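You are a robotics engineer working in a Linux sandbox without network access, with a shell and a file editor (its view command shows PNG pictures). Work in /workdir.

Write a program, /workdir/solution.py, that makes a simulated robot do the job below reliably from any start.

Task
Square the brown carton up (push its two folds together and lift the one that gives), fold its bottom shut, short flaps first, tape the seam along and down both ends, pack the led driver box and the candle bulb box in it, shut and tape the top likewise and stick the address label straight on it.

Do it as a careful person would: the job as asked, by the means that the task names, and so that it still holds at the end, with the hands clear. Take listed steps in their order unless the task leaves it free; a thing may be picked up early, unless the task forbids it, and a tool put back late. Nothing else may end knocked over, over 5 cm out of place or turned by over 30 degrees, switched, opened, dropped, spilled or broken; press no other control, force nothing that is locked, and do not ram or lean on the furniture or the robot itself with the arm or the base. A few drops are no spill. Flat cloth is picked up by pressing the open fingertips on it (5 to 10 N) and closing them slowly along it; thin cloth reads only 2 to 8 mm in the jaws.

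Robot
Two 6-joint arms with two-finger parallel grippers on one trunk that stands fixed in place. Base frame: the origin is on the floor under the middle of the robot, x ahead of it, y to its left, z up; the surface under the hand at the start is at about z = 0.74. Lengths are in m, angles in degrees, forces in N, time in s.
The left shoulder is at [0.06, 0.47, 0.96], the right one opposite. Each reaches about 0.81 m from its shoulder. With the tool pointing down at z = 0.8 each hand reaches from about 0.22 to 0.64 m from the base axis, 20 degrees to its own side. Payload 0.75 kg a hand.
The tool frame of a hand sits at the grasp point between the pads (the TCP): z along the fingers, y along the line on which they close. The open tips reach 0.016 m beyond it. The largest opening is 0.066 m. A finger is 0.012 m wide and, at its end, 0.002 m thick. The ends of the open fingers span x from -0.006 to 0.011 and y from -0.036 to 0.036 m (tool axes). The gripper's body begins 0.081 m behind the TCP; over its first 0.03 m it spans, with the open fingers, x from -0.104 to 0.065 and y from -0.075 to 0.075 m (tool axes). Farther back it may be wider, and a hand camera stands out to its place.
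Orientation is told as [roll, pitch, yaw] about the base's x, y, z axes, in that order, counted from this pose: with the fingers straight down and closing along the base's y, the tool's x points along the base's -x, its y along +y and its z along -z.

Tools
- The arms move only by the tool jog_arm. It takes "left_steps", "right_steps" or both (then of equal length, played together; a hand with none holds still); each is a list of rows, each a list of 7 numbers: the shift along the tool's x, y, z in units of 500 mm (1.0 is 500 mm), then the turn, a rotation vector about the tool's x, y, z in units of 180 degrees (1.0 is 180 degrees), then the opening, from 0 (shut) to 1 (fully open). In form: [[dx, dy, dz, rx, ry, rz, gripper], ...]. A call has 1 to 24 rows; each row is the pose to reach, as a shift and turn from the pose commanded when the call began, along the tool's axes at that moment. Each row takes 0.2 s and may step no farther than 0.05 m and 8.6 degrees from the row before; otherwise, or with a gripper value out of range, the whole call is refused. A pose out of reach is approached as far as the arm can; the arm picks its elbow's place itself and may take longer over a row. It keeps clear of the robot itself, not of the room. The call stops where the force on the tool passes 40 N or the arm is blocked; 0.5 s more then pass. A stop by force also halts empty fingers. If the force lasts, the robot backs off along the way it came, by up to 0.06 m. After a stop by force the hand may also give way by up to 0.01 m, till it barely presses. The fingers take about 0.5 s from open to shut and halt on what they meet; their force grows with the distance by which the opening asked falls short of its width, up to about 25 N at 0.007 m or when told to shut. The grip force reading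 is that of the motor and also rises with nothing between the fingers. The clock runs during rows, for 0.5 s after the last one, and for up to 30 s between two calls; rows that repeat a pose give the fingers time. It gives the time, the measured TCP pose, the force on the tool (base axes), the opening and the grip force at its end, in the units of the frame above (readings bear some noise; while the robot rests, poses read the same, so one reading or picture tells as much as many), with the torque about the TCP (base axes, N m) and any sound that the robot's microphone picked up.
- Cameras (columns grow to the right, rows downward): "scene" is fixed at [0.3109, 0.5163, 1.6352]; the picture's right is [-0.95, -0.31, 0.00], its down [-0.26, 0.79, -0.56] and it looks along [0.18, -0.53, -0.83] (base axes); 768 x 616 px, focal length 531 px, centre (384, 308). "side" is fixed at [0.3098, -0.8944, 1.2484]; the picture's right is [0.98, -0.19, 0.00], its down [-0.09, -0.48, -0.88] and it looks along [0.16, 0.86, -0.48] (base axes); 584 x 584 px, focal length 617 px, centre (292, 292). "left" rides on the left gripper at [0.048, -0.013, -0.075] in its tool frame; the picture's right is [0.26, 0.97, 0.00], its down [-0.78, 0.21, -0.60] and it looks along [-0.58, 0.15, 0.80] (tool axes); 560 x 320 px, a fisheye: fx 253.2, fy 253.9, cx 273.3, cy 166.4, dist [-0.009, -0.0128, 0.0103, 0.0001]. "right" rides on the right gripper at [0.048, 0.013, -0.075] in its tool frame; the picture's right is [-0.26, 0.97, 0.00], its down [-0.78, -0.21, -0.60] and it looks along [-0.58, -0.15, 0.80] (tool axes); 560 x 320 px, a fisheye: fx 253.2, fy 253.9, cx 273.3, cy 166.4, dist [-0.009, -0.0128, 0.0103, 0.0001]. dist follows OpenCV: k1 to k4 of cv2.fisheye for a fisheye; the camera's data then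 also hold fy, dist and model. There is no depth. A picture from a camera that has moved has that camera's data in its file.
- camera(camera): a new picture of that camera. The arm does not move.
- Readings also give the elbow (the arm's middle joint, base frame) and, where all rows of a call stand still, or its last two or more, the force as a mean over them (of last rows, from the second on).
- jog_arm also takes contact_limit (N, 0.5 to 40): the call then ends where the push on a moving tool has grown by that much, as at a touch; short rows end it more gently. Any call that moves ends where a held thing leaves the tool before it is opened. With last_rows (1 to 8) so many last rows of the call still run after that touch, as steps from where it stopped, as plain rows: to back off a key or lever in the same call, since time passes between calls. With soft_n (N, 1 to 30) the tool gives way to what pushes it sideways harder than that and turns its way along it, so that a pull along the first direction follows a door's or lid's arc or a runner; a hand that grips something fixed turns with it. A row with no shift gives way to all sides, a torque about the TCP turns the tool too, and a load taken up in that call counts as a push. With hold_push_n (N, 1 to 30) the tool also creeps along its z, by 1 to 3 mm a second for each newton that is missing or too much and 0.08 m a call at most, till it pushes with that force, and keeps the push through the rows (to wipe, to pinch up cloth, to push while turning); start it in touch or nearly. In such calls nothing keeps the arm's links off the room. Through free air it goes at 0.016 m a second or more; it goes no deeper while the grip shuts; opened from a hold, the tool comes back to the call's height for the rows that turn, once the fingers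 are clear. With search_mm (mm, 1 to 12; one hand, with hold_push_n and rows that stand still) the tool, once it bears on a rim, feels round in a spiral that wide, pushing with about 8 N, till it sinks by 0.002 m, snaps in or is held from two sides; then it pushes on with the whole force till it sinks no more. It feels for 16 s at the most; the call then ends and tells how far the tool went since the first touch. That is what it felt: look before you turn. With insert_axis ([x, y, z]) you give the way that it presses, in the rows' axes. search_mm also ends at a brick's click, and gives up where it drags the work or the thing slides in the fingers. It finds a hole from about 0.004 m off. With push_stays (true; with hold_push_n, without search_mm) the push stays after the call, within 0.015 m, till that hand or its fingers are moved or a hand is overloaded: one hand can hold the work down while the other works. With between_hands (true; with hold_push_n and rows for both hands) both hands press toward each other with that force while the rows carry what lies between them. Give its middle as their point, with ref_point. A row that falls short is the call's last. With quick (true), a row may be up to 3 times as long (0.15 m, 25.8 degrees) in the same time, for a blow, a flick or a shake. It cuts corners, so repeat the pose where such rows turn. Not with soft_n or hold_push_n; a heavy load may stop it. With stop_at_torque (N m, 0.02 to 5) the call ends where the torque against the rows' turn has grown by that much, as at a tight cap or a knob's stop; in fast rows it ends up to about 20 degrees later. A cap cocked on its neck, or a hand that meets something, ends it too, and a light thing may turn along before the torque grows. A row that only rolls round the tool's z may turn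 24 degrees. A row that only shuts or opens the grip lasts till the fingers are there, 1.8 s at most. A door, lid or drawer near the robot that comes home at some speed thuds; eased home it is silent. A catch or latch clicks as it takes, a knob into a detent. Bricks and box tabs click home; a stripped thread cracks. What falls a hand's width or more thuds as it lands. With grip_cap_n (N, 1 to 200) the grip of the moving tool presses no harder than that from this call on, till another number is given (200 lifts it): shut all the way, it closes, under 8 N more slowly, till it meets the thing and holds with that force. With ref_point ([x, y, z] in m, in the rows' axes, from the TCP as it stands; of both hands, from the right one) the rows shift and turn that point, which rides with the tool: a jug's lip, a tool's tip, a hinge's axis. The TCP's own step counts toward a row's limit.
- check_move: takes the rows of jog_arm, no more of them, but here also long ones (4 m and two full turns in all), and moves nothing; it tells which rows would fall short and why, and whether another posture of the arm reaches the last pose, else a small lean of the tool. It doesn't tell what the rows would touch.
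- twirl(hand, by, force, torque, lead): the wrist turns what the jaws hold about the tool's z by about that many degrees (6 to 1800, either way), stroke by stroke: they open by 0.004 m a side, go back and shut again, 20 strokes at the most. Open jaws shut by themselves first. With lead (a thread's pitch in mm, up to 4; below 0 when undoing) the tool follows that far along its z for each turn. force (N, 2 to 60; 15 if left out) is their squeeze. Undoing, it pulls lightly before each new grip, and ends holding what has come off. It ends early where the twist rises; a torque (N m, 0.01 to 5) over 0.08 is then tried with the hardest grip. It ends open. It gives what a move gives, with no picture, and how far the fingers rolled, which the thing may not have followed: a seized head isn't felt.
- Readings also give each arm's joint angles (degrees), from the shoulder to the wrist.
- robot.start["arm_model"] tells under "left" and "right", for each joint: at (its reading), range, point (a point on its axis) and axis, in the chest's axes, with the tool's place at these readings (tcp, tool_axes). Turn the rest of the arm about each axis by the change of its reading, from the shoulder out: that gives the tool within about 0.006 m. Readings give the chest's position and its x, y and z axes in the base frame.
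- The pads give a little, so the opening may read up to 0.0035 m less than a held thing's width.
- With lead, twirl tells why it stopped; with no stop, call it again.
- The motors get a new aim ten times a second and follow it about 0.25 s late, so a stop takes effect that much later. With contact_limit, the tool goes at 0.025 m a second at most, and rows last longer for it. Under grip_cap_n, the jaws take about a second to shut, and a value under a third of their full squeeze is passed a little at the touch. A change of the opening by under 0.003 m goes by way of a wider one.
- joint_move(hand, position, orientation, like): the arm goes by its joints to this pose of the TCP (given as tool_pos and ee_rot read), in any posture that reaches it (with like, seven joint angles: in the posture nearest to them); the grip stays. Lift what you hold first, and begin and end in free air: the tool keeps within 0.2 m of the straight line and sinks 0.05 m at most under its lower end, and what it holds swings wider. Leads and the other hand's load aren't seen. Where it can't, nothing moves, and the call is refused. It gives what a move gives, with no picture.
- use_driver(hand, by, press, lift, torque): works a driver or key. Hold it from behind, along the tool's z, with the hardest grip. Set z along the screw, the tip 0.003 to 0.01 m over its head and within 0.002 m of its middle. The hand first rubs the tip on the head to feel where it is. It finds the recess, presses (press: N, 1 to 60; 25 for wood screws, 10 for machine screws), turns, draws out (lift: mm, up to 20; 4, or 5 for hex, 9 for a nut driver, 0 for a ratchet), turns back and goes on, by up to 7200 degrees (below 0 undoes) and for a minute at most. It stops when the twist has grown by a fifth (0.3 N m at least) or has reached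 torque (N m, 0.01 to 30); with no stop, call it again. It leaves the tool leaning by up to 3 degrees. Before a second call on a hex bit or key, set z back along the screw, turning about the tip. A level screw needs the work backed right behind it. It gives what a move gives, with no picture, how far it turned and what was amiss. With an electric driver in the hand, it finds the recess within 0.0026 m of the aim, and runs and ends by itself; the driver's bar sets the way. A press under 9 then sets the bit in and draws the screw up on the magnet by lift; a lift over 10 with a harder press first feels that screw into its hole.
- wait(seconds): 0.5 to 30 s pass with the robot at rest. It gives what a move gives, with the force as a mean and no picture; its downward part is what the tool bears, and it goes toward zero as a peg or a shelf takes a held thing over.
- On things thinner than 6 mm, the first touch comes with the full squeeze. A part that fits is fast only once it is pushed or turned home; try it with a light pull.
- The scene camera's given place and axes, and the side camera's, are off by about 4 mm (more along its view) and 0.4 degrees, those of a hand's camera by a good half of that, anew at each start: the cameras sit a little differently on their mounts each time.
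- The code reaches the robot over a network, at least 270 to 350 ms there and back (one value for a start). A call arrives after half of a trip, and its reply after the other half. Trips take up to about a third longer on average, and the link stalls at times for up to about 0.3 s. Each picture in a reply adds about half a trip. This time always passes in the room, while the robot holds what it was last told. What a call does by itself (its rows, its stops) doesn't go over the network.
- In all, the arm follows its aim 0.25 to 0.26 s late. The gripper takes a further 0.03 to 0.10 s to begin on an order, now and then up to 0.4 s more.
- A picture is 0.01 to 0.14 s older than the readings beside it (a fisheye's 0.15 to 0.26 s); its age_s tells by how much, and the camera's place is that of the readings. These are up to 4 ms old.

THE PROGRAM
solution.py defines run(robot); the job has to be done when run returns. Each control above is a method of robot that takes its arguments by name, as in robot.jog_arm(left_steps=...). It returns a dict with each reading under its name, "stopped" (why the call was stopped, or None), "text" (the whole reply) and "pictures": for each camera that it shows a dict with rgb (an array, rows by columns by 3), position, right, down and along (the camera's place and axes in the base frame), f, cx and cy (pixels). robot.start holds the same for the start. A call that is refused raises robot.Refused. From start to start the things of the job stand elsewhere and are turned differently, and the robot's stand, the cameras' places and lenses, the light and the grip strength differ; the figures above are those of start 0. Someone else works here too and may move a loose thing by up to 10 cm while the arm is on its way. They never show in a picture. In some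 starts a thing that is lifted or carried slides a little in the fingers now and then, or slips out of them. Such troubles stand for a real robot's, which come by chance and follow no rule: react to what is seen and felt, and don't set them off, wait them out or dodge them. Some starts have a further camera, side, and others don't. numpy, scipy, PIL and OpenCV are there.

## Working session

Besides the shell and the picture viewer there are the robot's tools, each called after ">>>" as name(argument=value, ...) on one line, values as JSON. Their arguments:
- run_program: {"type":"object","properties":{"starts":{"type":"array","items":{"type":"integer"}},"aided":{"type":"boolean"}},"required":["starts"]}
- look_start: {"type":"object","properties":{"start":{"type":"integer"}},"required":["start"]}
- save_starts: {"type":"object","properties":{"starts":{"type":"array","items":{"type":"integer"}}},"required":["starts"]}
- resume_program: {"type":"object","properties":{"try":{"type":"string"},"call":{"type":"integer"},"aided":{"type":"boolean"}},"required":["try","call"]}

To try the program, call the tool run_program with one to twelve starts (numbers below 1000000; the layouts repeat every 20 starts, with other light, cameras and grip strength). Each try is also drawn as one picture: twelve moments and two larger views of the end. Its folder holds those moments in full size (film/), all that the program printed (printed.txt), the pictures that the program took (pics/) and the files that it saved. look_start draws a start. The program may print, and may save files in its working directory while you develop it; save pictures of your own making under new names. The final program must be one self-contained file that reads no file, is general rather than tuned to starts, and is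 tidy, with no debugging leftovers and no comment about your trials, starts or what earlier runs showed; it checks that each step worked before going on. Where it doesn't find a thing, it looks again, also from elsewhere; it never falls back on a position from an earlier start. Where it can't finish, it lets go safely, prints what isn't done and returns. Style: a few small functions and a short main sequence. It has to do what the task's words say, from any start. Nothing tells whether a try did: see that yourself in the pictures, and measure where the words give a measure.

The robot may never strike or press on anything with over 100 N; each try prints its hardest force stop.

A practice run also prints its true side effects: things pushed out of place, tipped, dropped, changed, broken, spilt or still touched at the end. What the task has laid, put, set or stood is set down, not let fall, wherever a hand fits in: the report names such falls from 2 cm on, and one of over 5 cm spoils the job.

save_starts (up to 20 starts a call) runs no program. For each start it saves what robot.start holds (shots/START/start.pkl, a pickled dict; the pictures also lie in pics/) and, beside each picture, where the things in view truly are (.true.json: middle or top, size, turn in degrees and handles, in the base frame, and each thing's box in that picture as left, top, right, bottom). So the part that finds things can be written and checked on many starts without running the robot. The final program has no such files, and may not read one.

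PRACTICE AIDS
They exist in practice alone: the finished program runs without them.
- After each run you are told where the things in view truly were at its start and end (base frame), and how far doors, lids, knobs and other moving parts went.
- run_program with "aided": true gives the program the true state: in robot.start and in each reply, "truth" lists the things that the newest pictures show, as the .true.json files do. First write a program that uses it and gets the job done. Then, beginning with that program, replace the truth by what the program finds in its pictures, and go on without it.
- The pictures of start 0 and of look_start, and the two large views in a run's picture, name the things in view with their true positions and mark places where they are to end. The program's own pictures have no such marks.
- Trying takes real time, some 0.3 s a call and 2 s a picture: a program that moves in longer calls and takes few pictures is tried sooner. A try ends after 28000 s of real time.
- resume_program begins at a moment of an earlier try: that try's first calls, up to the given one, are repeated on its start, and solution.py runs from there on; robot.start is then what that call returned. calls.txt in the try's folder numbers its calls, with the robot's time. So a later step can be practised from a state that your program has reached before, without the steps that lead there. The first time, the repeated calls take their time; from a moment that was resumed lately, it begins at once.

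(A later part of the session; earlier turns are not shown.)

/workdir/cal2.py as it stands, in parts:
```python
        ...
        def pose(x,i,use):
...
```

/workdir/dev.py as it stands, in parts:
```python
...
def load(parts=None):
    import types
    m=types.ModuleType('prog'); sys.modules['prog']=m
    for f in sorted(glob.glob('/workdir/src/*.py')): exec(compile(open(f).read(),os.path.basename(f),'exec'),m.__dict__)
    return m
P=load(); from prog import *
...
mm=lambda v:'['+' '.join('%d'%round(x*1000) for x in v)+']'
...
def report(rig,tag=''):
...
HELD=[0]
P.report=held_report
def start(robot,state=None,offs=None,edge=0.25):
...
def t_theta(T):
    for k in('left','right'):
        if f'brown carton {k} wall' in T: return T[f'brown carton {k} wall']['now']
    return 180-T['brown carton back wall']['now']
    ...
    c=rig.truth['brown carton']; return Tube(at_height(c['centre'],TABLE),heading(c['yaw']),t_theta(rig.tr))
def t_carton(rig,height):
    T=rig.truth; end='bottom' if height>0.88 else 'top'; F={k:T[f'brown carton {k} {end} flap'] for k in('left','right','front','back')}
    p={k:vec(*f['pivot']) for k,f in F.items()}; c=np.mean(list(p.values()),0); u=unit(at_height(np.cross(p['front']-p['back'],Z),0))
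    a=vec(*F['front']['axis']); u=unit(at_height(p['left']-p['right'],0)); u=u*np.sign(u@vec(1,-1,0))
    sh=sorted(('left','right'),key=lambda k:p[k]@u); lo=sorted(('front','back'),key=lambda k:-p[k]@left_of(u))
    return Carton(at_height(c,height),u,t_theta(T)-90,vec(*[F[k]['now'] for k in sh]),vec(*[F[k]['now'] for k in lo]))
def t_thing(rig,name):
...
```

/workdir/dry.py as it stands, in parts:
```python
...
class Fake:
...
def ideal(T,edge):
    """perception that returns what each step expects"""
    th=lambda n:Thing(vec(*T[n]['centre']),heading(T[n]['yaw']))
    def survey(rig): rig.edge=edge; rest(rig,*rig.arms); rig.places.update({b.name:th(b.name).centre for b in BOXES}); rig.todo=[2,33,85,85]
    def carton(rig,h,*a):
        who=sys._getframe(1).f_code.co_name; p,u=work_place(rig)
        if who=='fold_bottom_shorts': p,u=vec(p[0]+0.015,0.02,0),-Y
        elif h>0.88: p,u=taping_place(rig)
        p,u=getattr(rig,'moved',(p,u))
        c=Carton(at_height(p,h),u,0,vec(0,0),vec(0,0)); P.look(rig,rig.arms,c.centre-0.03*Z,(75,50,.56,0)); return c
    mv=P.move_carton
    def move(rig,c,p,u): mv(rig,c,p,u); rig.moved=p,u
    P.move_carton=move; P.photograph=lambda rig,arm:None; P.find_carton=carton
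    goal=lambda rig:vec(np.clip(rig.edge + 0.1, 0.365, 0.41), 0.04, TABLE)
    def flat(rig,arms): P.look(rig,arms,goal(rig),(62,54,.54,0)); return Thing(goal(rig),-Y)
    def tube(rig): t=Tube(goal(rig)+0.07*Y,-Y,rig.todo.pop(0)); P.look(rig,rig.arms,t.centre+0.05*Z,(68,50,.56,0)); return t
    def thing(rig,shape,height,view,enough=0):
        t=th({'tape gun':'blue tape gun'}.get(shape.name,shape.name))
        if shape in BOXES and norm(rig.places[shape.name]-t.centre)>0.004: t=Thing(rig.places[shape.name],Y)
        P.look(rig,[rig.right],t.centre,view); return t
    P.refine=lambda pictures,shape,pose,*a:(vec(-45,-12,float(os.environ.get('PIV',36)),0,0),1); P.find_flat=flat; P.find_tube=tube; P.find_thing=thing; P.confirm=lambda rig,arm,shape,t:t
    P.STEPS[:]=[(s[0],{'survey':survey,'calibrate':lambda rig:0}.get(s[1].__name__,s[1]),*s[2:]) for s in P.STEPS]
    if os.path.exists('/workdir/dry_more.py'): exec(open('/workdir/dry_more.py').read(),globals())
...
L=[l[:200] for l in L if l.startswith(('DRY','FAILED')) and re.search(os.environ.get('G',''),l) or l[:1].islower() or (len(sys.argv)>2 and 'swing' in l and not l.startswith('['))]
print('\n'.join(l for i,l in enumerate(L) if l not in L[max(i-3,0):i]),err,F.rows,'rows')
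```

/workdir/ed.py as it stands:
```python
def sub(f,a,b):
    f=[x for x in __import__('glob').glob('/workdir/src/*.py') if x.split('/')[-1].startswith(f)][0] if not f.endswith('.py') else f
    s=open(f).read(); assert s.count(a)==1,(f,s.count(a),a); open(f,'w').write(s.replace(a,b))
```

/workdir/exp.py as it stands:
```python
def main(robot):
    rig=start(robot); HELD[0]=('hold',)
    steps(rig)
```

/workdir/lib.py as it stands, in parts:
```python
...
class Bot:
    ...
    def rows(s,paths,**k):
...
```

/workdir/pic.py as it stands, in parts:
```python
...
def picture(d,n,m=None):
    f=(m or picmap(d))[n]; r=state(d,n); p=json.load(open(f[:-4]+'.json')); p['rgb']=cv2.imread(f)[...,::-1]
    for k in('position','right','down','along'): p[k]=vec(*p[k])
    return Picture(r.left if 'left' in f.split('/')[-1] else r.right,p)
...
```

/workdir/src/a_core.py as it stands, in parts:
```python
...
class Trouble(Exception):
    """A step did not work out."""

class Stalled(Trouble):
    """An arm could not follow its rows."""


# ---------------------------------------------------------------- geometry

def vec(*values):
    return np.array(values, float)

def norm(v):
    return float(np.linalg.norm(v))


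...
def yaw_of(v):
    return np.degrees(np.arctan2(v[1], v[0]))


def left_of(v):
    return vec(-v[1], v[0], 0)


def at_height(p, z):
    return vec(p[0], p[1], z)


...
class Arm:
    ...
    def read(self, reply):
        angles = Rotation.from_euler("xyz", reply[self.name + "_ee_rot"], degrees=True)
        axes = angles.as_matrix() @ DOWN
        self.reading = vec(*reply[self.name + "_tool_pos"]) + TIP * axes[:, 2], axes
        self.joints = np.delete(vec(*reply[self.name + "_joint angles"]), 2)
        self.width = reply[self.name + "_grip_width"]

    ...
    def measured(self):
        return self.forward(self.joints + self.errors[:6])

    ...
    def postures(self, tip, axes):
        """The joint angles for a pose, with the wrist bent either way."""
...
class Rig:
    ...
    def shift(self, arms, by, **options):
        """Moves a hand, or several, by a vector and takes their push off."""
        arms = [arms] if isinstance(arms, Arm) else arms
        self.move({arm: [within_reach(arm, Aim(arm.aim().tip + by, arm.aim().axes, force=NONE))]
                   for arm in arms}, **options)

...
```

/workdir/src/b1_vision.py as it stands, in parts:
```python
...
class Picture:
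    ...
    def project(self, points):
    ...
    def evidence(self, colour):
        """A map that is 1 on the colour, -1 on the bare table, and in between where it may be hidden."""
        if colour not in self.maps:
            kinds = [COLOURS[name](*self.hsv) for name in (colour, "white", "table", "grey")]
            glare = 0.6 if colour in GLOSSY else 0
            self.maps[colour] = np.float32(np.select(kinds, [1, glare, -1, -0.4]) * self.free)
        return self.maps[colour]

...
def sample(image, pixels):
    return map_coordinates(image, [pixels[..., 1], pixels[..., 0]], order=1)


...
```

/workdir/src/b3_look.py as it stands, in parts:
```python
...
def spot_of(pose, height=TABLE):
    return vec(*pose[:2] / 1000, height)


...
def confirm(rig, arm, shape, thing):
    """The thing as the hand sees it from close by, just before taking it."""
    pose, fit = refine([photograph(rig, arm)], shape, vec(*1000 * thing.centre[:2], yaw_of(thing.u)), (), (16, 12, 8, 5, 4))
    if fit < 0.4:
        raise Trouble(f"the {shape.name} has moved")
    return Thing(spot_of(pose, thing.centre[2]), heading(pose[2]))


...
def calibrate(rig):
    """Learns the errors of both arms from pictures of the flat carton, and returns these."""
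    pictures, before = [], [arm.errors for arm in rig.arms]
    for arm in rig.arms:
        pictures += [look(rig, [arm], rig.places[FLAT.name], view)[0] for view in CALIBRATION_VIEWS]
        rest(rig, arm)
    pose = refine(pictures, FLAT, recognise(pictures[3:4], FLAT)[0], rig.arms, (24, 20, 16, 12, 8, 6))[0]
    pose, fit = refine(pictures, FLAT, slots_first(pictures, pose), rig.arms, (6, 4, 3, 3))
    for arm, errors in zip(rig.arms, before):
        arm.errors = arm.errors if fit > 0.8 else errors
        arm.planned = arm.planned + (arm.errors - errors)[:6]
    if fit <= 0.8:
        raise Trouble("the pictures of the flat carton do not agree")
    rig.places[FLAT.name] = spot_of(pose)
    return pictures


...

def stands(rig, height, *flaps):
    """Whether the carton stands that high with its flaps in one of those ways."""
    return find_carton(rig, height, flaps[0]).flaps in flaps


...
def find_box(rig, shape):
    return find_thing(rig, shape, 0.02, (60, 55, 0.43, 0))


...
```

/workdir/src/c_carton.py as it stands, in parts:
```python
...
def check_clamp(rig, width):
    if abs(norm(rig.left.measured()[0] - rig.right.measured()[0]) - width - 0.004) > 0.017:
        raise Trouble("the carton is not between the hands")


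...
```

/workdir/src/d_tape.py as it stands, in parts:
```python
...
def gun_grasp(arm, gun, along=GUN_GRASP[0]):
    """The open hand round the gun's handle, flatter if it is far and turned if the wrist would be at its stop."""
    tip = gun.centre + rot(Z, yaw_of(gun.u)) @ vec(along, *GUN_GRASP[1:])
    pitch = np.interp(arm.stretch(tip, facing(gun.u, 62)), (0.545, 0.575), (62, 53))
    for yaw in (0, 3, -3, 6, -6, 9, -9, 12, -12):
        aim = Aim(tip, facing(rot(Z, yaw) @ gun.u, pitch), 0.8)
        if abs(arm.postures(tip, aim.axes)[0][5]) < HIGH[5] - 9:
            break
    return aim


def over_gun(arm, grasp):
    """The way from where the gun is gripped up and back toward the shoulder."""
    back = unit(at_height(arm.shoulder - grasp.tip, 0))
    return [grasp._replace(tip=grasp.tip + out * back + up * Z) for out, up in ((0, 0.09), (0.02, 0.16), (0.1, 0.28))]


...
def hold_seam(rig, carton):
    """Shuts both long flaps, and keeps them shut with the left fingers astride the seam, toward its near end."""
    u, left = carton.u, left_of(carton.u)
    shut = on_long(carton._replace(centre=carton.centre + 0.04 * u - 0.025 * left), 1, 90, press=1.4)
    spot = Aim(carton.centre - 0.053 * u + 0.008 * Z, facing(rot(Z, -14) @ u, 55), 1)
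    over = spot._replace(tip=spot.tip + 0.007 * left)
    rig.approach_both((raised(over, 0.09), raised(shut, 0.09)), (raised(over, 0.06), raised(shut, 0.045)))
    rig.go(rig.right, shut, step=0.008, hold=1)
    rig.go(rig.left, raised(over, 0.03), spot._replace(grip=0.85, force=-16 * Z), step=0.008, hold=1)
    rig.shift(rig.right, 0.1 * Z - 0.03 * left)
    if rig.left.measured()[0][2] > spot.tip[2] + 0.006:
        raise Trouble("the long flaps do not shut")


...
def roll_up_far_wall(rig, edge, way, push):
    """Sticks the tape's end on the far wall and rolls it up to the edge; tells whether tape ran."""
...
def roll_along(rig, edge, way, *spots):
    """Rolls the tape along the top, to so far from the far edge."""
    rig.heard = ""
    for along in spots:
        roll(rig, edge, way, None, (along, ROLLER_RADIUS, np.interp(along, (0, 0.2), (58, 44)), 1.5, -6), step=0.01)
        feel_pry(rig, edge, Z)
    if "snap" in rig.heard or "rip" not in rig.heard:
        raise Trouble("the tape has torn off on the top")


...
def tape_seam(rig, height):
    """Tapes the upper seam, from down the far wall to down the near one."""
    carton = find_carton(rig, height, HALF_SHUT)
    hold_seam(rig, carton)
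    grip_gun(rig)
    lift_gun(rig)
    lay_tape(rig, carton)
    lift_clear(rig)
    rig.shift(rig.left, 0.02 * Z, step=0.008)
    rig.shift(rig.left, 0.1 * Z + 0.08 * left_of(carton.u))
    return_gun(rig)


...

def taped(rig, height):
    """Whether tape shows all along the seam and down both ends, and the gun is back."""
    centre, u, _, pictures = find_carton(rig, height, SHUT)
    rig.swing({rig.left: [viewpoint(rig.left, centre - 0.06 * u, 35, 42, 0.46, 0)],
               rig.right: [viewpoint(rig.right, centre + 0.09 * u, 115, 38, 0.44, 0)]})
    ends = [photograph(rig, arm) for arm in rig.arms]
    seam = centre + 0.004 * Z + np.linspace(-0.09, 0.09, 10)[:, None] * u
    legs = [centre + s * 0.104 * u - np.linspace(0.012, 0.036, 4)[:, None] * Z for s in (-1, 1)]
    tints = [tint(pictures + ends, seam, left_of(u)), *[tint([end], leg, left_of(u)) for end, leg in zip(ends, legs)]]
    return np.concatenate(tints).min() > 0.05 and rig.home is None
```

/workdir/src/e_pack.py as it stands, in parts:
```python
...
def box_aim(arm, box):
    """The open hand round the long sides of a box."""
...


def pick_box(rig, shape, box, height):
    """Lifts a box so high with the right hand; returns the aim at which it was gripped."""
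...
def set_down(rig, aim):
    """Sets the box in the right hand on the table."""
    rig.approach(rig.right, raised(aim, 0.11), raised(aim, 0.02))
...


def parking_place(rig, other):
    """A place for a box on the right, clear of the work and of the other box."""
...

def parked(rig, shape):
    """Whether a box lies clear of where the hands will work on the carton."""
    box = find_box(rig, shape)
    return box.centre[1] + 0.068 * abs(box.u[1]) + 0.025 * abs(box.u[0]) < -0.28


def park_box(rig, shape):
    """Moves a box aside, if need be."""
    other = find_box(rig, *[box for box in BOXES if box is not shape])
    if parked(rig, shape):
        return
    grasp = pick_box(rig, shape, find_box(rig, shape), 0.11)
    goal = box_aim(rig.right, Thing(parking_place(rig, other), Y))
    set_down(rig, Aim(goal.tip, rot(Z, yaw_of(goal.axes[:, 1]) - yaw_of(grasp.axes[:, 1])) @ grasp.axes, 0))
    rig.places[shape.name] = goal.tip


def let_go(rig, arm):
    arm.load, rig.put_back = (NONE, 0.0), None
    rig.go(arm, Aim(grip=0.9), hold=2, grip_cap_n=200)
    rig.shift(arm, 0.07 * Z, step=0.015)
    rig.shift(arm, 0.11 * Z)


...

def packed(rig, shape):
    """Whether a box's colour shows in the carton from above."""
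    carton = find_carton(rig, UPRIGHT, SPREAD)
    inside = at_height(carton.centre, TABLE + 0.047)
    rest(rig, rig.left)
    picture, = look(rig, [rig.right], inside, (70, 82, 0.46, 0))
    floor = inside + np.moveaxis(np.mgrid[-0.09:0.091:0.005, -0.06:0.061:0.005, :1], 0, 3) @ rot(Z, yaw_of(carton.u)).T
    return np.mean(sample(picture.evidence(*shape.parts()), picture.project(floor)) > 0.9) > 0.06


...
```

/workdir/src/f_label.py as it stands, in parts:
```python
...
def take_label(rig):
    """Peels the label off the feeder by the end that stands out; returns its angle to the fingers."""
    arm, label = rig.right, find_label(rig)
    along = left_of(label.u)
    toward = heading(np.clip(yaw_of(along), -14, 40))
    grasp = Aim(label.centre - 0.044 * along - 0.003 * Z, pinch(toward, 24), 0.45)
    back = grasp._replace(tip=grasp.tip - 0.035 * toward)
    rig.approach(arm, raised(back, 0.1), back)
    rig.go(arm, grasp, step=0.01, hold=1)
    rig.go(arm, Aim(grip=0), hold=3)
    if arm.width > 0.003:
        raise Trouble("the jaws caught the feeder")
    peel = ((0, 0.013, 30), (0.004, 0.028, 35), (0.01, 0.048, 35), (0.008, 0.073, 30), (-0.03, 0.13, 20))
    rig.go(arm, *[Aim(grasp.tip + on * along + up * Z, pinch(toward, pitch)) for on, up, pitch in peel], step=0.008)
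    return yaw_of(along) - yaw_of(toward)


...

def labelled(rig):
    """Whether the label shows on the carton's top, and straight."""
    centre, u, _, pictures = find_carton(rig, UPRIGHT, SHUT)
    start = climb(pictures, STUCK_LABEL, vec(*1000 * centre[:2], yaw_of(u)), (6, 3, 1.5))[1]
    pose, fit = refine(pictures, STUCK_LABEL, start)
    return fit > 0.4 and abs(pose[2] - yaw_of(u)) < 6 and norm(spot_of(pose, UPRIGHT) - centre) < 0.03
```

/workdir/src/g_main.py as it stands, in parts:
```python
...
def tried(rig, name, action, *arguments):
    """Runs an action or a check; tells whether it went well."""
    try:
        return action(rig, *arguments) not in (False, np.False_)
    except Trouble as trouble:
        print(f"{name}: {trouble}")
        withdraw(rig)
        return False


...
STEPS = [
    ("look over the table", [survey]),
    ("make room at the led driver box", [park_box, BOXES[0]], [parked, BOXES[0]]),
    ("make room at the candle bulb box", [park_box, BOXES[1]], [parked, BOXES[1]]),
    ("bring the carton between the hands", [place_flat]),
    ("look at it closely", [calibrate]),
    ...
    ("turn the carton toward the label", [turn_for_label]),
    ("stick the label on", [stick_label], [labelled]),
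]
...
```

```bash
cd /workdir && cat > t.py <<'E'
from ed import sub
import re,glob
sub('a','''class Stalled(Trouble):
    """An arm could not follow its rows."""
''','''class Stalled(Trouble):
    """An arm could not follow its rows."""


def expect(condition, otherwise):
    if not condition:
        raise Trouble(otherwise)
''')
for f in glob.glob('src/*.py'):
    s=open(f).read()
    s=re.sub(r'if not ([^\n]*):\n +raise Trouble\(([^\n]*)\)\n',lambda m:m.group(0) if m.group(1)=='condition' else f'expect({m.group(1)}, {m.group(2)})\n',s)
    open(f,'w').write(s)
B='/workdir/src/b3_look.py'
sub(B,'''def stands(rig, height, *flaps):
    """Whether the carton stands that high with its flaps in one of those ways."""
    return find_carton(rig, height, flaps[0]).flaps in flaps
''','''def check_flaps(rig, height, *flaps):
    expect(find_carton(rig, height, flaps[0]).flaps in flaps, "the flaps do not stand as they should")
''')
sub(B,'''    if fit < 0.4:
        raise Trouble(f"the {shape.name} has moved")''','''    expect(fit > 0.4, f"the {shape.name} has moved")''')
sub(B,'''    if fit <= 0.8:
        raise Trouble("the pictures of the flat carton do not agree")''','''    expect(fit > 0.8, "the pictures of the flat carton do not agree")''')
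sub('c','''    if abs(norm(rig.left.measured()[0] - rig.right.measured()[0]) - width - 0.004) > 0.017:
        raise Trouble("the carton is not between the hands")''','''    gap = norm(rig.left.measured()[0] - rig.right.measured()[0])
    expect(-0.013 < gap - width < 0.021, "the carton is not between the hands")''')
sub('d','''    if rig.left.measured()[0][2] > spot.tip[2] + 0.006:
        raise Trouble("the long flaps do not shut")''','''    expect(rig.left.measured()[0][2] < spot.tip[2] + 0.006, "the long flaps do not shut")''')
sub('d','''    if "snap" in rig.heard or "rip" not in rig.heard:
        raise Trouble("the tape has torn off on the top")''','''    expect("rip" in rig.heard and "snap" not in rig.heard, "the tape has torn off on the top")''')
sub('d','''    if "snap" in rig.heard or "rip" not in rig.heard:
        raise Trouble("the tape does not run down the near wall")''','''    expect("rip" in rig.heard and "snap" not in rig.heard, "the tape does not run down the near wall")''')
sub('d','''def taped(rig, height):
    """Whether tape shows all along the seam and down both ends, and the gun is back."""''','''def check_tape(rig, height):
    """Sees that tape runs all along the seam and down both ends."""
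    expect(rig.home is None, "the tape gun is not back in its place")''')
sub('d','''    return np.concatenate(tints).min() > 0.05 and rig.home is None''','''    expect(np.concatenate(tints).min() > 0.05, "some of the tape is missing")''')
s=open('src/e_pack.py').read(); a=s.index('def parked'); b=s.index('def let_go')
s=s[:a]+'''def park_box(rig, shape):
    """Moves a box aside if it lies where the hands will work on the carton."""
    for _ in range(4):
        box = find_box(rig, shape)
        if box.centre[1] + 0.068 * abs(box.u[1]) + 0.025 * abs(box.u[0]) < -0.28:
            return
        other = find_box(rig, BOXES[1 - BOXES.index(shape)])
        grasp, goal = pick_box(rig, shape, box, 0.11), box_aim(rig.right, Thing(parking_place(rig, other), Y))
        set_down(rig, Aim(goal.tip, rot(Z, yaw_of(goal.axes[:, 1]) - yaw_of(grasp.axes[:, 1])) @ grasp.axes, 0))
        rig.places[shape.name] = goal.tip
    raise Trouble(f"the {shape.name} does not stay out of the way")


'''+s[b:]
open('src/e_pack.py','w').write(s)
sub('e','''def packed(rig, shape):
    """Whether a box's colour shows in the carton from above."""''','''def check_packed(rig, shape):
    """Sees that a box's colour shows in the carton from above."""''')
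sub('e','''    return np.mean(sample(picture.evidence(*shape.parts()), picture.project(floor)) > 0.9) > 0.06''',
'''    share = np.mean(sample(picture.evidence(*shape.parts()), picture.project(floor)) > 0.9)
    expect(share > 0.06, f"the {shape.name} is not in the carton")''')
sub('f','''def labelled(rig):
    """Whether the label shows on the carton's top, and straight."""''','''def check_label(rig):
    """Sees that the label lies straight on the carton's top."""''')
sub('f','''    return fit > 0.4 and abs(pose[2] - yaw_of(u)) < 6 and norm(spot_of(pose, UPRIGHT) - centre) < 0.03''',
'''    expect(fit > 0.4 and norm(spot_of(pose, UPRIGHT) - centre) < 0.035, "the label is not on the carton")
    expect(abs(pose[2] - yaw_of(u)) < 7, "the label is askew")''')
sub('f','''    if arm.width > 0.003:
        raise Trouble("the jaws caught the feeder")''','''    expect(arm.width < 0.003, "the jaws caught the feeder")''')
sub('g','''        return action(rig, *arguments) not in (False, np.False_)
''','''        action(rig, *arguments)
        return True
''')
s=open('src/g_main.py').read()
s=re.sub(r', \[parked, BOXES\[\d\]\]','',s)
for a,b in (('[stands','[check_flaps'),('[taped','[check_tape'),('[packed','[check_packed'),('[labelled','[check_label')): s=s.replace(a,b)
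open('src/g_main.py','w').write(s)
# dev
D='/workdir/dev.py'
sub(D,"    return Carton(at_height(c,height),u,t_theta(T)-90,","    return TCarton(at_height(c,height),u,t_theta(T)-90,")
sub(D,"def t_carton(","TCarton=namedtuple('TCarton','centre u skew shorts longs')\ndef t_carton(")
sub(D,"P.report=held_report","""_ch=P.check_hold
def check_hold(rig):
    _ch(rig); report(rig,'hold %s %.0f'%(mm(rig.hold.tip),rig.hold.pivot))
P.check_hold=check_hold
_fc=P.find_carton
def find_carton(rig,*a):
    c=_fc(rig,*a)
    if c.flaps!=a[1]: print('    flaps',c.flaps,'not',a[1])
    return c
P.find_carton=find_carton
_ex=P.expect
def expect(ok,msg):
    f=sys._getframe(1); L=f.f_locals; n=f.f_code.co_name
    if n=='check_tape' and 'tints' in L: print('    tints',*[mm(t/10) for t in L['tints']])
    if n=='check_packed': print('    share %.2f'%L['share'])
    if n=='check_clamp': print('    gap %.0f'%(1000*(L['gap']-L['width'])))
    if n=='check_label' and 'askew' not in msg: print('    label fit %.2f'%L['fit'],mm(spot_of(L['pose'],UPRIGHT)-L['centre']),'%.1f'%(L['pose'][2]-yaw_of(L['u'])))
    _ex(ok,msg)
P.expect=expect""")
D='/workdir/dry.py'
sub(D,"c=Carton(at_height(p,h),u,0,vec(0,0),vec(0,0))","c=Carton(at_height(p,h),u,a[0],[]); rig.places['carton']=at_height(p,TABLE)")
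sub(D,"""P.STEPS[:]=[(s[0],{'survey':survey,'calibrate':lambda rig:0}.get(s[1].__name__,s[1]),*s[2:]) for s in P.STEPS]""",
"""P.STEPS[:]=[(s[0],[{'survey':survey,'calibrate':lambda rig:0}.get(s[1][0].__name__,s[1][0]),*s[1][1:]],*[c for c in s[2:] if c[0] is not P.check_label]) for s in P.STEPS]
    P.tint=lambda *a:vec(1); P.sample=lambda *a:vec(1); P.photograph=lambda rig,arm:type('P',(),dict(evidence=lambda s,c:0,project=lambda s,c:0))()""")
E
python3 t.py && grep -n "raise Trouble\|expect(" src/*.py | awk 'length>135' ; for l in 3 15 18 12; do PIV=39 python3 dry.py $l | grep -v platform; done
```

```text
src/d_tape.py:195:    expect(any(roll_up_far_wall(rig, far, way, push) for push in (5, 6.5, 8)), "the tape does not stick on the far wall")
DRY: ['grip_gun', 'approach'] right q4 24 margin 4 stretch 0.415 [2, 13, 105, -5, 34, -171] [2, 23, 105, -6, 24, -169]
DRY: ['tape_seam', 'grip_gun'] right q4 11 margin 6 stretch 0.415 [2, 23, 105, -6, 24, -169] [2, 35, 106, -13, 11, -162]
DRY: ['tape_seam', 'lift_gun'] right q4 11 margin 2 stretch 0.415 [2, 35, 106, -13, 11, -162] [2, -9, 108, -3, 53, -173]
DRY: ['tape_seam', 'lift_gun'] right q4 53 margin 2 stretch 0.403 [2, -9, 108, -3, 53, -173] [2, -9, 108, -3, 53, -173]
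DRY: ['return_gun', 'approach'] right q4 24 margin 2 stretch 0.413 [2, -9, 108, -3, 53, -173] [2, 23, 105, -6, 24, -169]
DRY: ['tape_seam', 'return_gun'] right q4 12 margin 6 stretch 0.413 [2, 23, 105, -6, 24, -169] [2, 34, 107, -13, 12, -162]
DRY: ['return_gun', 'shift'] right q4 18 margin 4 stretch 0.413 [2, 22, 113, -9, 18, -166] [2, 9, 105, -5, 38, -171]
DRY: ['gather_longs', 'approach_both'] right q4 7 margin 47 stretch 0.319 [54, -7, 128, 17, 20, -23] [54, 5, 131, 51, 7, -57]
DRY: ['fold_top', 'gather_longs'] right q4 7 margin 47 stretch 0.370 [54, 5, 131, 51, 7, -57] [56, 10, 116, 19, 15, -24]
DRY: ['grip_gun', 'approach'] right q4 24 margin 4 stretch 0.415 [2, 13, 105, -5, 34, -171] [2, 23, 105, -6, 24, -169]
DRY: ['tape_seam', 'grip_gun'] right q4 11 margin 6 stretch 0.415 [2, 23, 105, -6, 24, -169] [2, 35, 106, -13, 11, -162]
DRY: ['tape_seam', 'lift_gun'] right q4 11 margin 2 stretch 0.415 [2, 35, 106, -13, 11, -162] [2, -9, 108, -3, 53, -173]
DRY: ['tape_seam', 'lift_gun'] right q4 53 margin 2 stretch 0.403 [2, -9, 108, -3, 53, -173] [2, -9, 108, -3, 53, -173]
DRY: ['return_gun', 'approach'] right q4 24 margin 2 stretch 0.413 [2, -9, 108, -3, 53, -173] [2, 23, 105, -6, 24, -169]
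DRY: ['tape_seam', 'return_gun'] right q4 12 margin 6 stretch 0.413 [2, 23, 105, -6, 24, -169] [2, 34, 107, -13, 12, -162]
DRY: ['return_gun', 'shift'] right q4 18 margin 4 stretch 0.413 [2, 22, 113, -9, 18, -166] [2, 9, 105, -5, 38, -171]
DRY: ['grip_gun', 'approach'] right q4 30 margin 4 stretch 0.459 [-3, 20, 94, 5, 38, 171] [-3, 30, 93, 6, 30, 170]
DRY: ['tape_seam', 'grip_gun'] right q4 18 margin 5 stretch 0.459 [-3, 30, 93, 6, 30, 170] [-3, 41, 94, 9, 18, 166]
DRY: ['tape_seam', 'lift_gun'] right q4 18 margin 3 stretch 0.459 [-3, 41, 94, 9, 18, 166] [-3, -1, 99, 4, 54, 172]
DRY: ['tape_seam', 'lift_gun'] right q4 54 margin 3 stretch 0.438 [-3, -1, 99, 4, 54, 172] [-3, -1, 99, 4, 54, 172]
DRY: ['return_gun', 'approach'] right q4 29 margin 3 stretch 0.457 [-3, -1, 99, 4, 54, 172] [-3, 30, 93, 6, 29, 170]
DRY: ['tape_seam', 'return_gun'] right q4 18 margin 5 stretch 0.457 [-3, 30, 93, 6, 29, 170] [-3, 40, 95, 9, 18, 166]
DRY: ['return_gun', 'shift'] right q4 18 margin 8 stretch 0.452 [-3, 40, 95, 9, 18, 166] [-3, 28, 102, 8, 23, 167]
DRY: ['return_gun', 'shift'] right q4 23 margin 4 stretch 0.455 [-3, 28, 102, 8, 23, 167] [-3, 17, 94, 5, 42, 171]
DRY: ['gather_longs', 'approach_both'] right q4 7 margin 47 stretch 0.319 [54, -7, 128, 17, 20, -23] [54, 5, 131, 51, 7, -57]
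DRY: ['fold_top', 'gather_longs'] right q4 7 margin 47 stretch 0.370 [54, 5, 131, 51, 7, -57] [56, 10, 116, 19, 15, -24]
DRY: ['grip_gun', 'approach'] right q4 30 margin 4 stretch 0.459 [-3, 20, 94, 5, 38, 171] [-3, 30, 93, 6, 30, 170]
DRY: ['tape_seam', 'grip_gun'] right q4 18 margin 5 stretch 0.459 [-3, 30, 93, 6, 30, 170] [-3, 41, 94, 9, 18, 166]
DRY: ['tape_seam', 'lift_gun'] right q4 18 margin 3 stretch 0.459 [-3, 41, 94, 9, 18, 166] [-3, -1, 99, 4, 54, 172]
DRY: ['tape_seam', 'lift_gun'] right q4 54 margin 3 stretch 0.438 [-3, -1, 99, 4, 54, 172] [-3, -1, 99, 4, 54, 172]
DRY: ['return_gun', 'approach'] right q4 29 margin 3 stretch 0.457 [-3, -1, 99, 4, 54, 172] [-3, 30, 93, 6, 29, 170]
DRY: ['tape_seam', 'return_gun'] right q4 18 margin 5 stretch 0.457 [-3, 30, 93, 6, 29, 170] [-3, 40, 95, 9, 18, 166]
DRY: ['return_gun', 'shift'] right q4 18 margin 8 stretch 0.452 [-3, 40, 95, 9, 18, 166] [-3, 28, 102, 8, 23, 167]
DRY: ['return_gun', 'shift'] right q4 23 margin 4 stretch 0.455 [-3, 28, 102, 8, 23, 167] [-3, 17, 94, 5, 42, 171]
DRY: ['gather_longs', 'approach_both'] right q4 7 margin 47 stretch 0.319 [54, -7, 128, 17, 20, -23] [54, 5, 131, 51, 7, -57]
DRY: ['fold_top', 'gather_longs'] right q4 7 margin 47 stretch 0.370 [54, 5, 131, 51, 7, -57] [56, 10, 116, 19, 15, -24]
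DRY: gun carton [467 -18 924] roll_up_far_wall
DRY: gun left [383 83 981] return_gun
DRY: ['grip_gun', 'approach'] right q4 30 margin 4 stretch 0.459 [-3, 20, 94, 5, 38, 171] [-3, 30, 93, 6, 30, 170]
DRY: ['tape_seam', 'grip_gun'] right q4 18 margin 5 stretch 0.459 [-3, 30, 93, 6, 30, 170] [-3, 41, 94, 9, 18, 166]
DRY: ['tape_seam', 'lift_gun'] right q4 18 margin 3 stretch 0.459 [-3, 41, 94, 9, 18, 166] [-3, -1, 99, 4, 54, 172]
DRY: ['tape_seam', 'lift_gun'] right q4 54 margin 3 stretch 0.438 [-3, -1, 99, 4, 54, 172] [-3, -1, 99, 4, 54, 172]
DRY: ['return_gun', 'approach'] right q4 29 margin 3 stretch 0.457 [-3, -1, 99, 4, 54, 172] [-3, 30, 93, 6, 29, 170]
DRY: ['tape_seam', 'return_gun'] right q4 18 margin 5 stretch 0.457 [-3, 30, 93, 6, 29, 170] [-3, 40, 95, 9, 18, 166]
DRY: ['return_gun', 'shift'] right q4 18 margin 8 stretch 0.452 [-3, 40, 95, 9, 18, 166] [-3, 28, 102, 8, 23, 167]
DRY: ['return_gun', 'shift'] right q4 23 margin 4 stretch 0.455 [-3, 28, 102, 8, 23, 167] [-3, 17, 94, 5, 42, 171]
DRY: ['tried', 'turn_over'] right q4 10 margin 18 stretch 0.288 [57, 26, 134, 17, -35, 151] [54, -17, 144, 28, -10, 135]
DRY: ['gather_longs', 'approach_both'] right q4 8 margin 48 stretch 0.324 [49, -6, 126, 19, 21, -26] [49, 6, 130, 51, 8, -58]
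DRY: ['fold_top', 'gather_longs'] right q4 8 margin 48 stretch 0.375 [49, 6, 130, 51, 8, -58] [51, 11, 115, 20, 16, -26]
DRY: ['grip_gun', 'approach'] right q4 30 margin 4 stretch 0.459 [-3, 20, 94, 5, 38, 171] [-3, 30, 93, 6, 30, 170]
DRY: ['tape_seam', 'grip_gun'] right q4 18 margin 5 stretch 0.459 [-3, 30, 93, 6, 30, 170] [-3, 41, 94, 9, 18, 166]
DRY: ['tape_seam', 'lift_gun'] right q4 18 margin 3 stretch 0.459 [-3, 41, 94, 9, 18, 166] [-3, -1, 99, 4, 54, 172]
DRY: ['tape_seam', 'lift_gun'] right q4 54 margin 3 stretch 0.438 [-3, -1, 99, 4, 54, 172] [-3, -1, 99, 4, 54, 172]
DRY: ['return_gun', 'approach'] right q4 29 margin 3 stretch 0.457 [-3, -1, 99, 4, 54, 172] [-3, 30, 93, 6, 29, 170]
DRY: ['tape_seam', 'return_gun'] right q4 18 margin 5 stretch 0.457 [-3, 30, 93, 6, 29, 170] [-3, 40, 95, 9, 18, 166]
DRY: ['return_gun', 'shift'] right q4 18 margin 8 stretch 0.452 [-3, 40, 95, 9, 18, 166] [-3, 28, 102, 8, 23, 167]
DRY: ['return_gun', 'shift'] right q4 23 margin 4 stretch 0.455 [-3, 28, 102, 8, 23, 167] [-3, 17, 94, 5, 42, 171]
DRY: ['stick_label', 'take_label'] right q4 29 margin 1 stretch 0.497 [40, 48, 88, -113, 37, -135] [43, 30, 96, -103, 39, -147] ok 5506 rows
```

```bash
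cd /workdir && cat > t.py <<'E'
from ed import sub
sub('d','''    rig.shift(rig.left, 0.1 * Z + 0.08 * left_of(carton.u))''','''    rig.shift(rig.left, 0.05 * Z + 0.12 * left_of(carton.u))''')
sub('d','''        if abs(arm.postures(tip, aim.axes)[0][5]) < HIGH[5] - 9:
''','''        if all(abs(arm.postures(*pose[:2])[0][5]) < HIGH[5] - 4 for pose in (aim, *over_gun(arm, aim))):
''')
sub('d','''    expect(any(roll_up_far_wall(rig, far, way, push) for push in (5, 6.5, 8)), "the tape does not stick on the far wall")''',
'''    expect(any(roll_up_far_wall(rig, far, way, push) for push in (5, 6.5, 8)), "the tape does not stick")''')
E
python3 t.py; for l in $(seq 0 19); do echo -n "$l: "; PIV=39 G='gun |near|too long|body|leaflet|FAILED' python3 dry.py $l | grep -v 'margin' | tr '\n' ';' | cut -c1-250; echo; done
```

```text
0:  ok 5419 rows;

1:  ok 5471 rows;

2:  ok 5488 rows;

3:  ok 5505 rows;

4:  ok 5631 rows;

5:  ok 5583 rows;

6:  ok 5638 rows;

7:  ok 5635 rows;

8:  ok 5377 rows;

9:  ok 5600 rows;

10:  ok 5454 rows;

11:  ok 5429 rows;

12:  ok 5493 rows;

13:  ok 5575 rows;

14:  ok 5635 rows;

15:  ok 5538 rows;

16:  ok 5560 rows;

17:  ok 5550 rows;

18: DRY: gun carton [467 -18 924] roll_up_far_wall ok 5603 rows;

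19:  ok 5505 rows;
```

>>> run_program(starts=[22,24,25,26,28,29,30,31,32,33,34,38], aided=true)

```text
start 22: the program ran to its end; ended at 1493 s after 549 calls; force stops 0; side effects: none; picture: runs/088_start22/film.png
truly, at the start (base frame, m): brown carton middle [0.513, 0.084, 0.742], turned -155.0 degrees; led driver box middle [0.366, -0.377, 0.76], turned 51.0 degrees; brown carton inside top [0.494, 0.125, 0.813], turned -155.0 degrees; candle bulb box middle [0.402, -0.179, 0.76], turned -106.0 degrees; address label middle [0.527, -0.281, 0.815], turned -105.0 degrees; brown carton back bottom flap middle [0.349, 0.104, 0.751], turned to 0.0 degrees (shut 90.0, open 0.0); brown carton right bottom flap middle [0.324, 0.087, 0.744], turned to -0.0 degrees (shut 90.0, open 0.0); brown carton back wall middle [0.386, 0.025, 0.751], turned to 178.0 degrees (shut 90.0, open 0.0); brown carton right wall middle [0.358, 0.012, 0.744], turned to 2.0 degrees (shut 90.0, open 0.0); brown carton front bottom flap middle [0.476, 0.162, 0.742], turned to 0.0 degrees (shut 90.0, open 0.0); brown carton back top flap middle [0.422, -0.053, 0.751], turned to 0.0 degrees (shut 90.0, open 0.0); brown carton left bottom flap middle [0.505, 0.172, 0.748], turned to 0.0 degrees (shut 90.0, open 0.0); brown carton right top flap middle [0.393, -0.062, 0.744], turned to -0.0 degrees (shut 90.0, open 0.0); brown carton left wall middle [0.54, 0.097, 0.748], turned to 2.0 degrees (shut 90.0, open 0.0); brown carton front top flap middle [0.549, 0.006, 0.742], turned to 0.0 degrees (shut 90.0, open 0.0); label feeder middle [0.552, -0.288, 0.777], turned -105.0 degrees
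truly, at the end (base frame, m): brown carton middle [0.383, 0.057, 0.792], turned -159.0 degrees; led driver box middle [0.394, 0.096, 0.767], turned -159.0 degrees; brown carton inside top [0.357, 0.124, 0.748], turned -159.0 degrees; candle bulb box middle [0.369, 0.162, 0.767], turned 21.0 degrees; address label middle [0.353, 0.121, 0.845], turned -68.0 degrees; brown carton back top flap middle [0.338, 0.155, 0.843], turned to 90.2 degrees (shut 90.0, open 0.0); brown carton back wall middle [0.325, 0.189, 0.792], turned to 92.8 degrees (shut 90.0, open 0.0); brown carton left top flap middle [0.416, 0.145, 0.839], turned to 89.9 degrees (shut 90.0, open 0.0); label feeder middle [0.552, -0.288, 0.777], turned -105.0 degrees; brown carton right top flap middle [0.291, 0.101, 0.835], turned to 96.1 degrees (shut 90.0, open 0.0); brown carton left wall middle [0.449, 0.159, 0.792], turned to 87.2 degrees (shut 90.0, open 0.0); brown carton front top flap middle [0.37, 0.09, 0.843], turned to 90.3 degrees (shut 90.0, open 0.0); red banana plug middle [0.519, -0.66, 0.746], turned 0.0 degrees; brown carton back bottom flap middle [0.338, 0.155, 0.742], turned to 90.0 degrees (shut 90.0, open 0.0)
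truly, parts that move: brown carton back bottom flap turns from 90 (shut) to 0 (open) degrees: 0 at the start, 0 to 90.7 on the way, 90 at the end; brown carton right bottom flap turns from 90 (shut) to 0 (open) degrees: -0 at the start, -0 to 172 on the way, 89.7 at the end; brown carton back wall turns from 90 (shut) to 0 (open) degrees: 178 at the start, 45 to 178 on the way, 92.8 at the end; brown carton right wall turns from 90 (shut) to 0 (open) degrees: 2 at the start, 2 to 135 on the way, 87.2 at the end; brown carton front bottom flap turns from 90 (shut) to 0 (open) degrees: 0 at the start, -7.4 to 91 on the way, 90 at the end; brown carton back top flap turns from 90 (shut) to 0 (open) degrees: 0 at the start, -69.1 to 90.5 on the way, 90.2 at the end; brown carton left bottom flap turns from 90 (shut) to 0 (open) degrees: 0 at the start, 0 to 172 on the way, 89.8 at the end; brown carton right top flap turns from 90 (shut) to 0 (open) degrees: -0 at the start, -0 to 172 on the way, 96.1 at the end

start 24: the program ran to its end; ended at 1705 s after 673 calls; force stops 0; side effects: none; picture: runs/088_start24/film.png
truly, at the start (base frame, m): brown carton middle [0.454, 0.242, 0.742], turned -23.0 degrees; led driver box middle [0.339, -0.249, 0.76], turned 137.0 degrees; brown carton inside top [0.437, 0.201, 0.813], turned -23.0 degrees; candle bulb box middle [0.468, -0.105, 0.76], turned -86.0 degrees; address label middle [0.588, -0.107, 0.815], turned -117.0 degrees; brown carton left top flap middle [0.459, 0.329, 0.748], turned to 0.0 degrees (shut 90.0, open 0.0); brown carton left wall middle [0.427, 0.254, 0.748], turned to 2.0 degrees (shut 90.0, open 0.0); brown carton front top flap middle [0.488, 0.321, 0.742], turned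 to 0.0 degrees (shut 90.0, open 0.0); brown carton left bottom flap middle [0.394, 0.178, 0.748], turned to 0.0 degrees (shut 90.0, open 0.0); brown carton front bottom flap middle [0.42, 0.162, 0.742], turned to 0.0 degrees (shut 90.0, open 0.0); brown carton back top flap middle [0.617, 0.266, 0.751], turned to 0.0 degrees (shut 90.0, open 0.0); brown carton back wall middle [0.583, 0.187, 0.751], turned to 178.0 degrees (shut 90.0, open 0.0); brown carton back bottom flap middle [0.549, 0.107, 0.751], turned to 0.0 degrees (shut 90.0, open 0.0); brown carton right bottom flap middle [0.578, 0.099, 0.744], turned to -0.0 degrees (shut 90.0, open 0.0); label feeder middle [0.611, -0.119, 0.777], turned -117.0 degrees; carton leaflet middle [0.822, 0.1, 0.873], turned -88.0 degrees
truly, at the end (base frame, m): brown carton middle [0.325, -0.084, 0.861], turned -28.0 degrees; led driver box middle [0.323, -0.383, 0.76], turned 89.0 degrees; brown carton inside top [0.359, -0.02, 0.906], turned -28.0 degrees; candle bulb box middle [0.418, -0.383, 0.76], turned -90.0 degrees; address label middle [0.588, -0.107, 0.815], turned -117.0 degrees; brown carton right bottom flap middle [0.422, -0.052, 0.9], turned to 102.9 degrees (shut 90.0, open 0.0); brown carton right wall middle [0.452, -0.07, 0.861], turned to 87.2 degrees (shut 90.0, open 0.0); brown carton left bottom flap middle [0.302, 0.008, 0.9], turned to 102.8 degrees (shut 90.0, open 0.0); brown carton front bottom flap middle [0.342, -0.052, 0.912], turned to 90.6 degrees (shut 90.0, open 0.0); brown carton left wall middle [0.272, 0.026, 0.861], turned to 87.2 degrees (shut 90.0, open 0.0); brown carton back bottom flap middle [0.382, 0.008, 0.912], turned to 90.7 degrees (shut 90.0, open 0.0); label feeder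 middle [0.611, -0.119, 0.777], turned -117.0 degrees; blue tape gun middle [0.614, -0.343, 0.769], turned 4.0 degrees; brown carton right top flap middle [0.452, -0.07, 0.779], turned to -0.0 degrees (shut 90.0, open 0.0); brown carton back wall middle [0.399, 0.04, 0.861], turned to 92.8 degrees (shut 90.0, open 0.0); brown carton left top flap middle [0.273, 0.026, 0.779], turned to 0.2 degrees (shut 90.0, open 0.0)
truly, parts that move: brown carton left top flap turns from 90 (shut) to 0 (open) degrees: 0 at the start, 0 to 0.4 on the way, 0.2 at the end; brown carton left wall turns from 90 (shut) to 0 (open) degrees: 2 at the start, 2 to 135 on the way, 87.2 at the end; brown carton front top flap turns from 90 (shut) to 0 (open) degrees: 0 at the start, -3.7 to 4.5 on the way, 0.8 at the end; brown carton left bottom flap turns from 90 (shut) to 0 (open) degrees: 0 at the start, 0 to 172 on the way, 102.8 at the end; brown carton front bottom flap turns from 90 (shut) to 0 (open) degrees: 0 at the start, -1.1 to 91 on the way, 90.6 at the end; brown carton back top flap turns from 90 (shut) to 0 (open) degrees: 0 at the start, -1.1 to 6.6 on the way, 1.2 at the end; brown carton back wall turns from 90 (shut) to 0 (open) degrees: 178 at the start, 45 to 178 on the way, 92.8 at the end; brown carton back bottom flap turns from 90 (shut) to 0 (open) degrees: 0 at the start, 0 to 90.7 on the way, 90.7 at the end

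start 25: the program ran to its end; ended at 1759 s after 666 calls; force stops 0; side effects: none; picture: runs/088_start25/film.png
truly, at the start (base frame, m): brown carton middle [0.459, 0.046, 0.742], turned 133.0 degrees; led driver box middle [0.444, -0.235, 0.76], turned -58.0 degrees; brown carton inside top [0.492, 0.076, 0.813], turned 133.0 degrees; candle bulb box middle [0.585, -0.189, 0.76], turned -118.0 degrees; address label middle [0.567, -0.346, 0.815], turned -96.0 degrees; brown carton back top flap middle [0.3, 0.089, 0.751], turned to 0.0 degrees (shut 90.0, open 0.0); brown carton back wall middle [0.364, 0.148, 0.751], turned to 178.0 degrees (shut 90.0, open 0.0); brown carton right top flap middle [0.283, 0.114, 0.744], turned to -0.0 degrees (shut 90.0, open 0.0); brown carton right wall middle [0.343, 0.17, 0.744], turned to 2.0 degrees (shut 90.0, open 0.0); brown carton front top flap middle [0.396, -0.013, 0.742], turned to 0.0 degrees (shut 90.0, open 0.0); brown carton left top flap middle [0.419, -0.032, 0.748], turned to 0.0 degrees (shut 90.0, open 0.0); brown carton back bottom flap middle [0.427, 0.207, 0.751], turned to 0.0 degrees (shut 90.0, open 0.0); brown carton left wall middle [0.479, 0.024, 0.748], turned to 2.0 degrees (shut 90.0, open 0.0); brown carton right bottom flap middle [0.403, 0.226, 0.744], turned to -0.0 degrees (shut 90.0, open 0.0); brown carton front bottom flap middle [0.522, 0.105, 0.742], turned to 0.0 degrees (shut 90.0, open 0.0); brown carton left bottom flap middle [0.54, 0.08, 0.748], turned to 0.0 degrees (shut 90.0, open 0.0)
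truly, at the end (base frame, m): brown carton middle [0.382, 0.056, 0.792], turned -160.0 degrees; led driver box middle [0.396, 0.097, 0.767], turned 19.0 degrees; brown carton inside top [0.357, 0.123, 0.748], turned -160.0 degrees; candle bulb box middle [0.369, 0.163, 0.767], turned 19.0 degrees; address label middle [0.349, 0.119, 0.845], turned -70.0 degrees; brown carton back top flap middle [0.339, 0.155, 0.843], turned to 90.2 degrees (shut 90.0, open 0.0); brown carton back wall middle [0.326, 0.188, 0.792], turned to 92.7 degrees (shut 90.0, open 0.0); brown carton left top flap middle [0.417, 0.144, 0.839], turned to 89.9 degrees (shut 90.0, open 0.0); red banana plug middle [0.469, -0.661, 0.746], turned 0.0 degrees; brown carton right top flap middle [0.292, 0.1, 0.837], turned to 92.9 degrees (shut 90.0, open 0.0); label feeder middle [0.593, -0.348, 0.777], turned -96.0 degrees; brown carton left wall middle [0.45, 0.158, 0.792], turned to 87.3 degrees (shut 90.0, open 0.0); brown carton front top flap middle [0.37, 0.089, 0.843], turned to 90.3 degrees (shut 90.0, open 0.0); red banana plug middle [0.511, -0.661, 0.746], turned 0.0 degrees; brown carton back bottom flap middle [0.339, 0.155, 0.742], turned to 90.0 degrees (shut 90.0, open 0.0)
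truly, parts that move: brown carton back top flap turns from 90 (shut) to 0 (open) degrees: 0 at the start, -71.3 to 90.4 on the way, 90.2 at the end; brown carton back wall turns from 90 (shut) to 0 (open) degrees: 178 at the start, 45 to 178 on the way, 92.7 at the end; brown carton right top flap turns from 90 (shut) to 0 (open) degrees: -0 at the start, -0 to 172 on the way, 92.9 at the end; brown carton right wall turns from 90 (shut) to 0 (open) degrees: 2 at the start, 2 to 135 on the way, 87.3 at the end; brown carton front top flap turns from 90 (shut) to 0 (open) degrees: 0 at the start, -70.1 to 90.4 on the way, 90.3 at the end; brown carton left top flap turns from 90 (shut) to 0 (open) degrees: 0 at the start, 0 to 98.4 on the way, 89.9 at the end; brown carton back bottom flap turns from 90 (shut) to 0 (open) degrees: 0 at the start, 0 to 90.9 on the way, 90 at the end; brown carton left wall turns from 90 (shut) to 0 (open) degrees: 2 at the start, 2 to 135 on the way, 87.3 at the end

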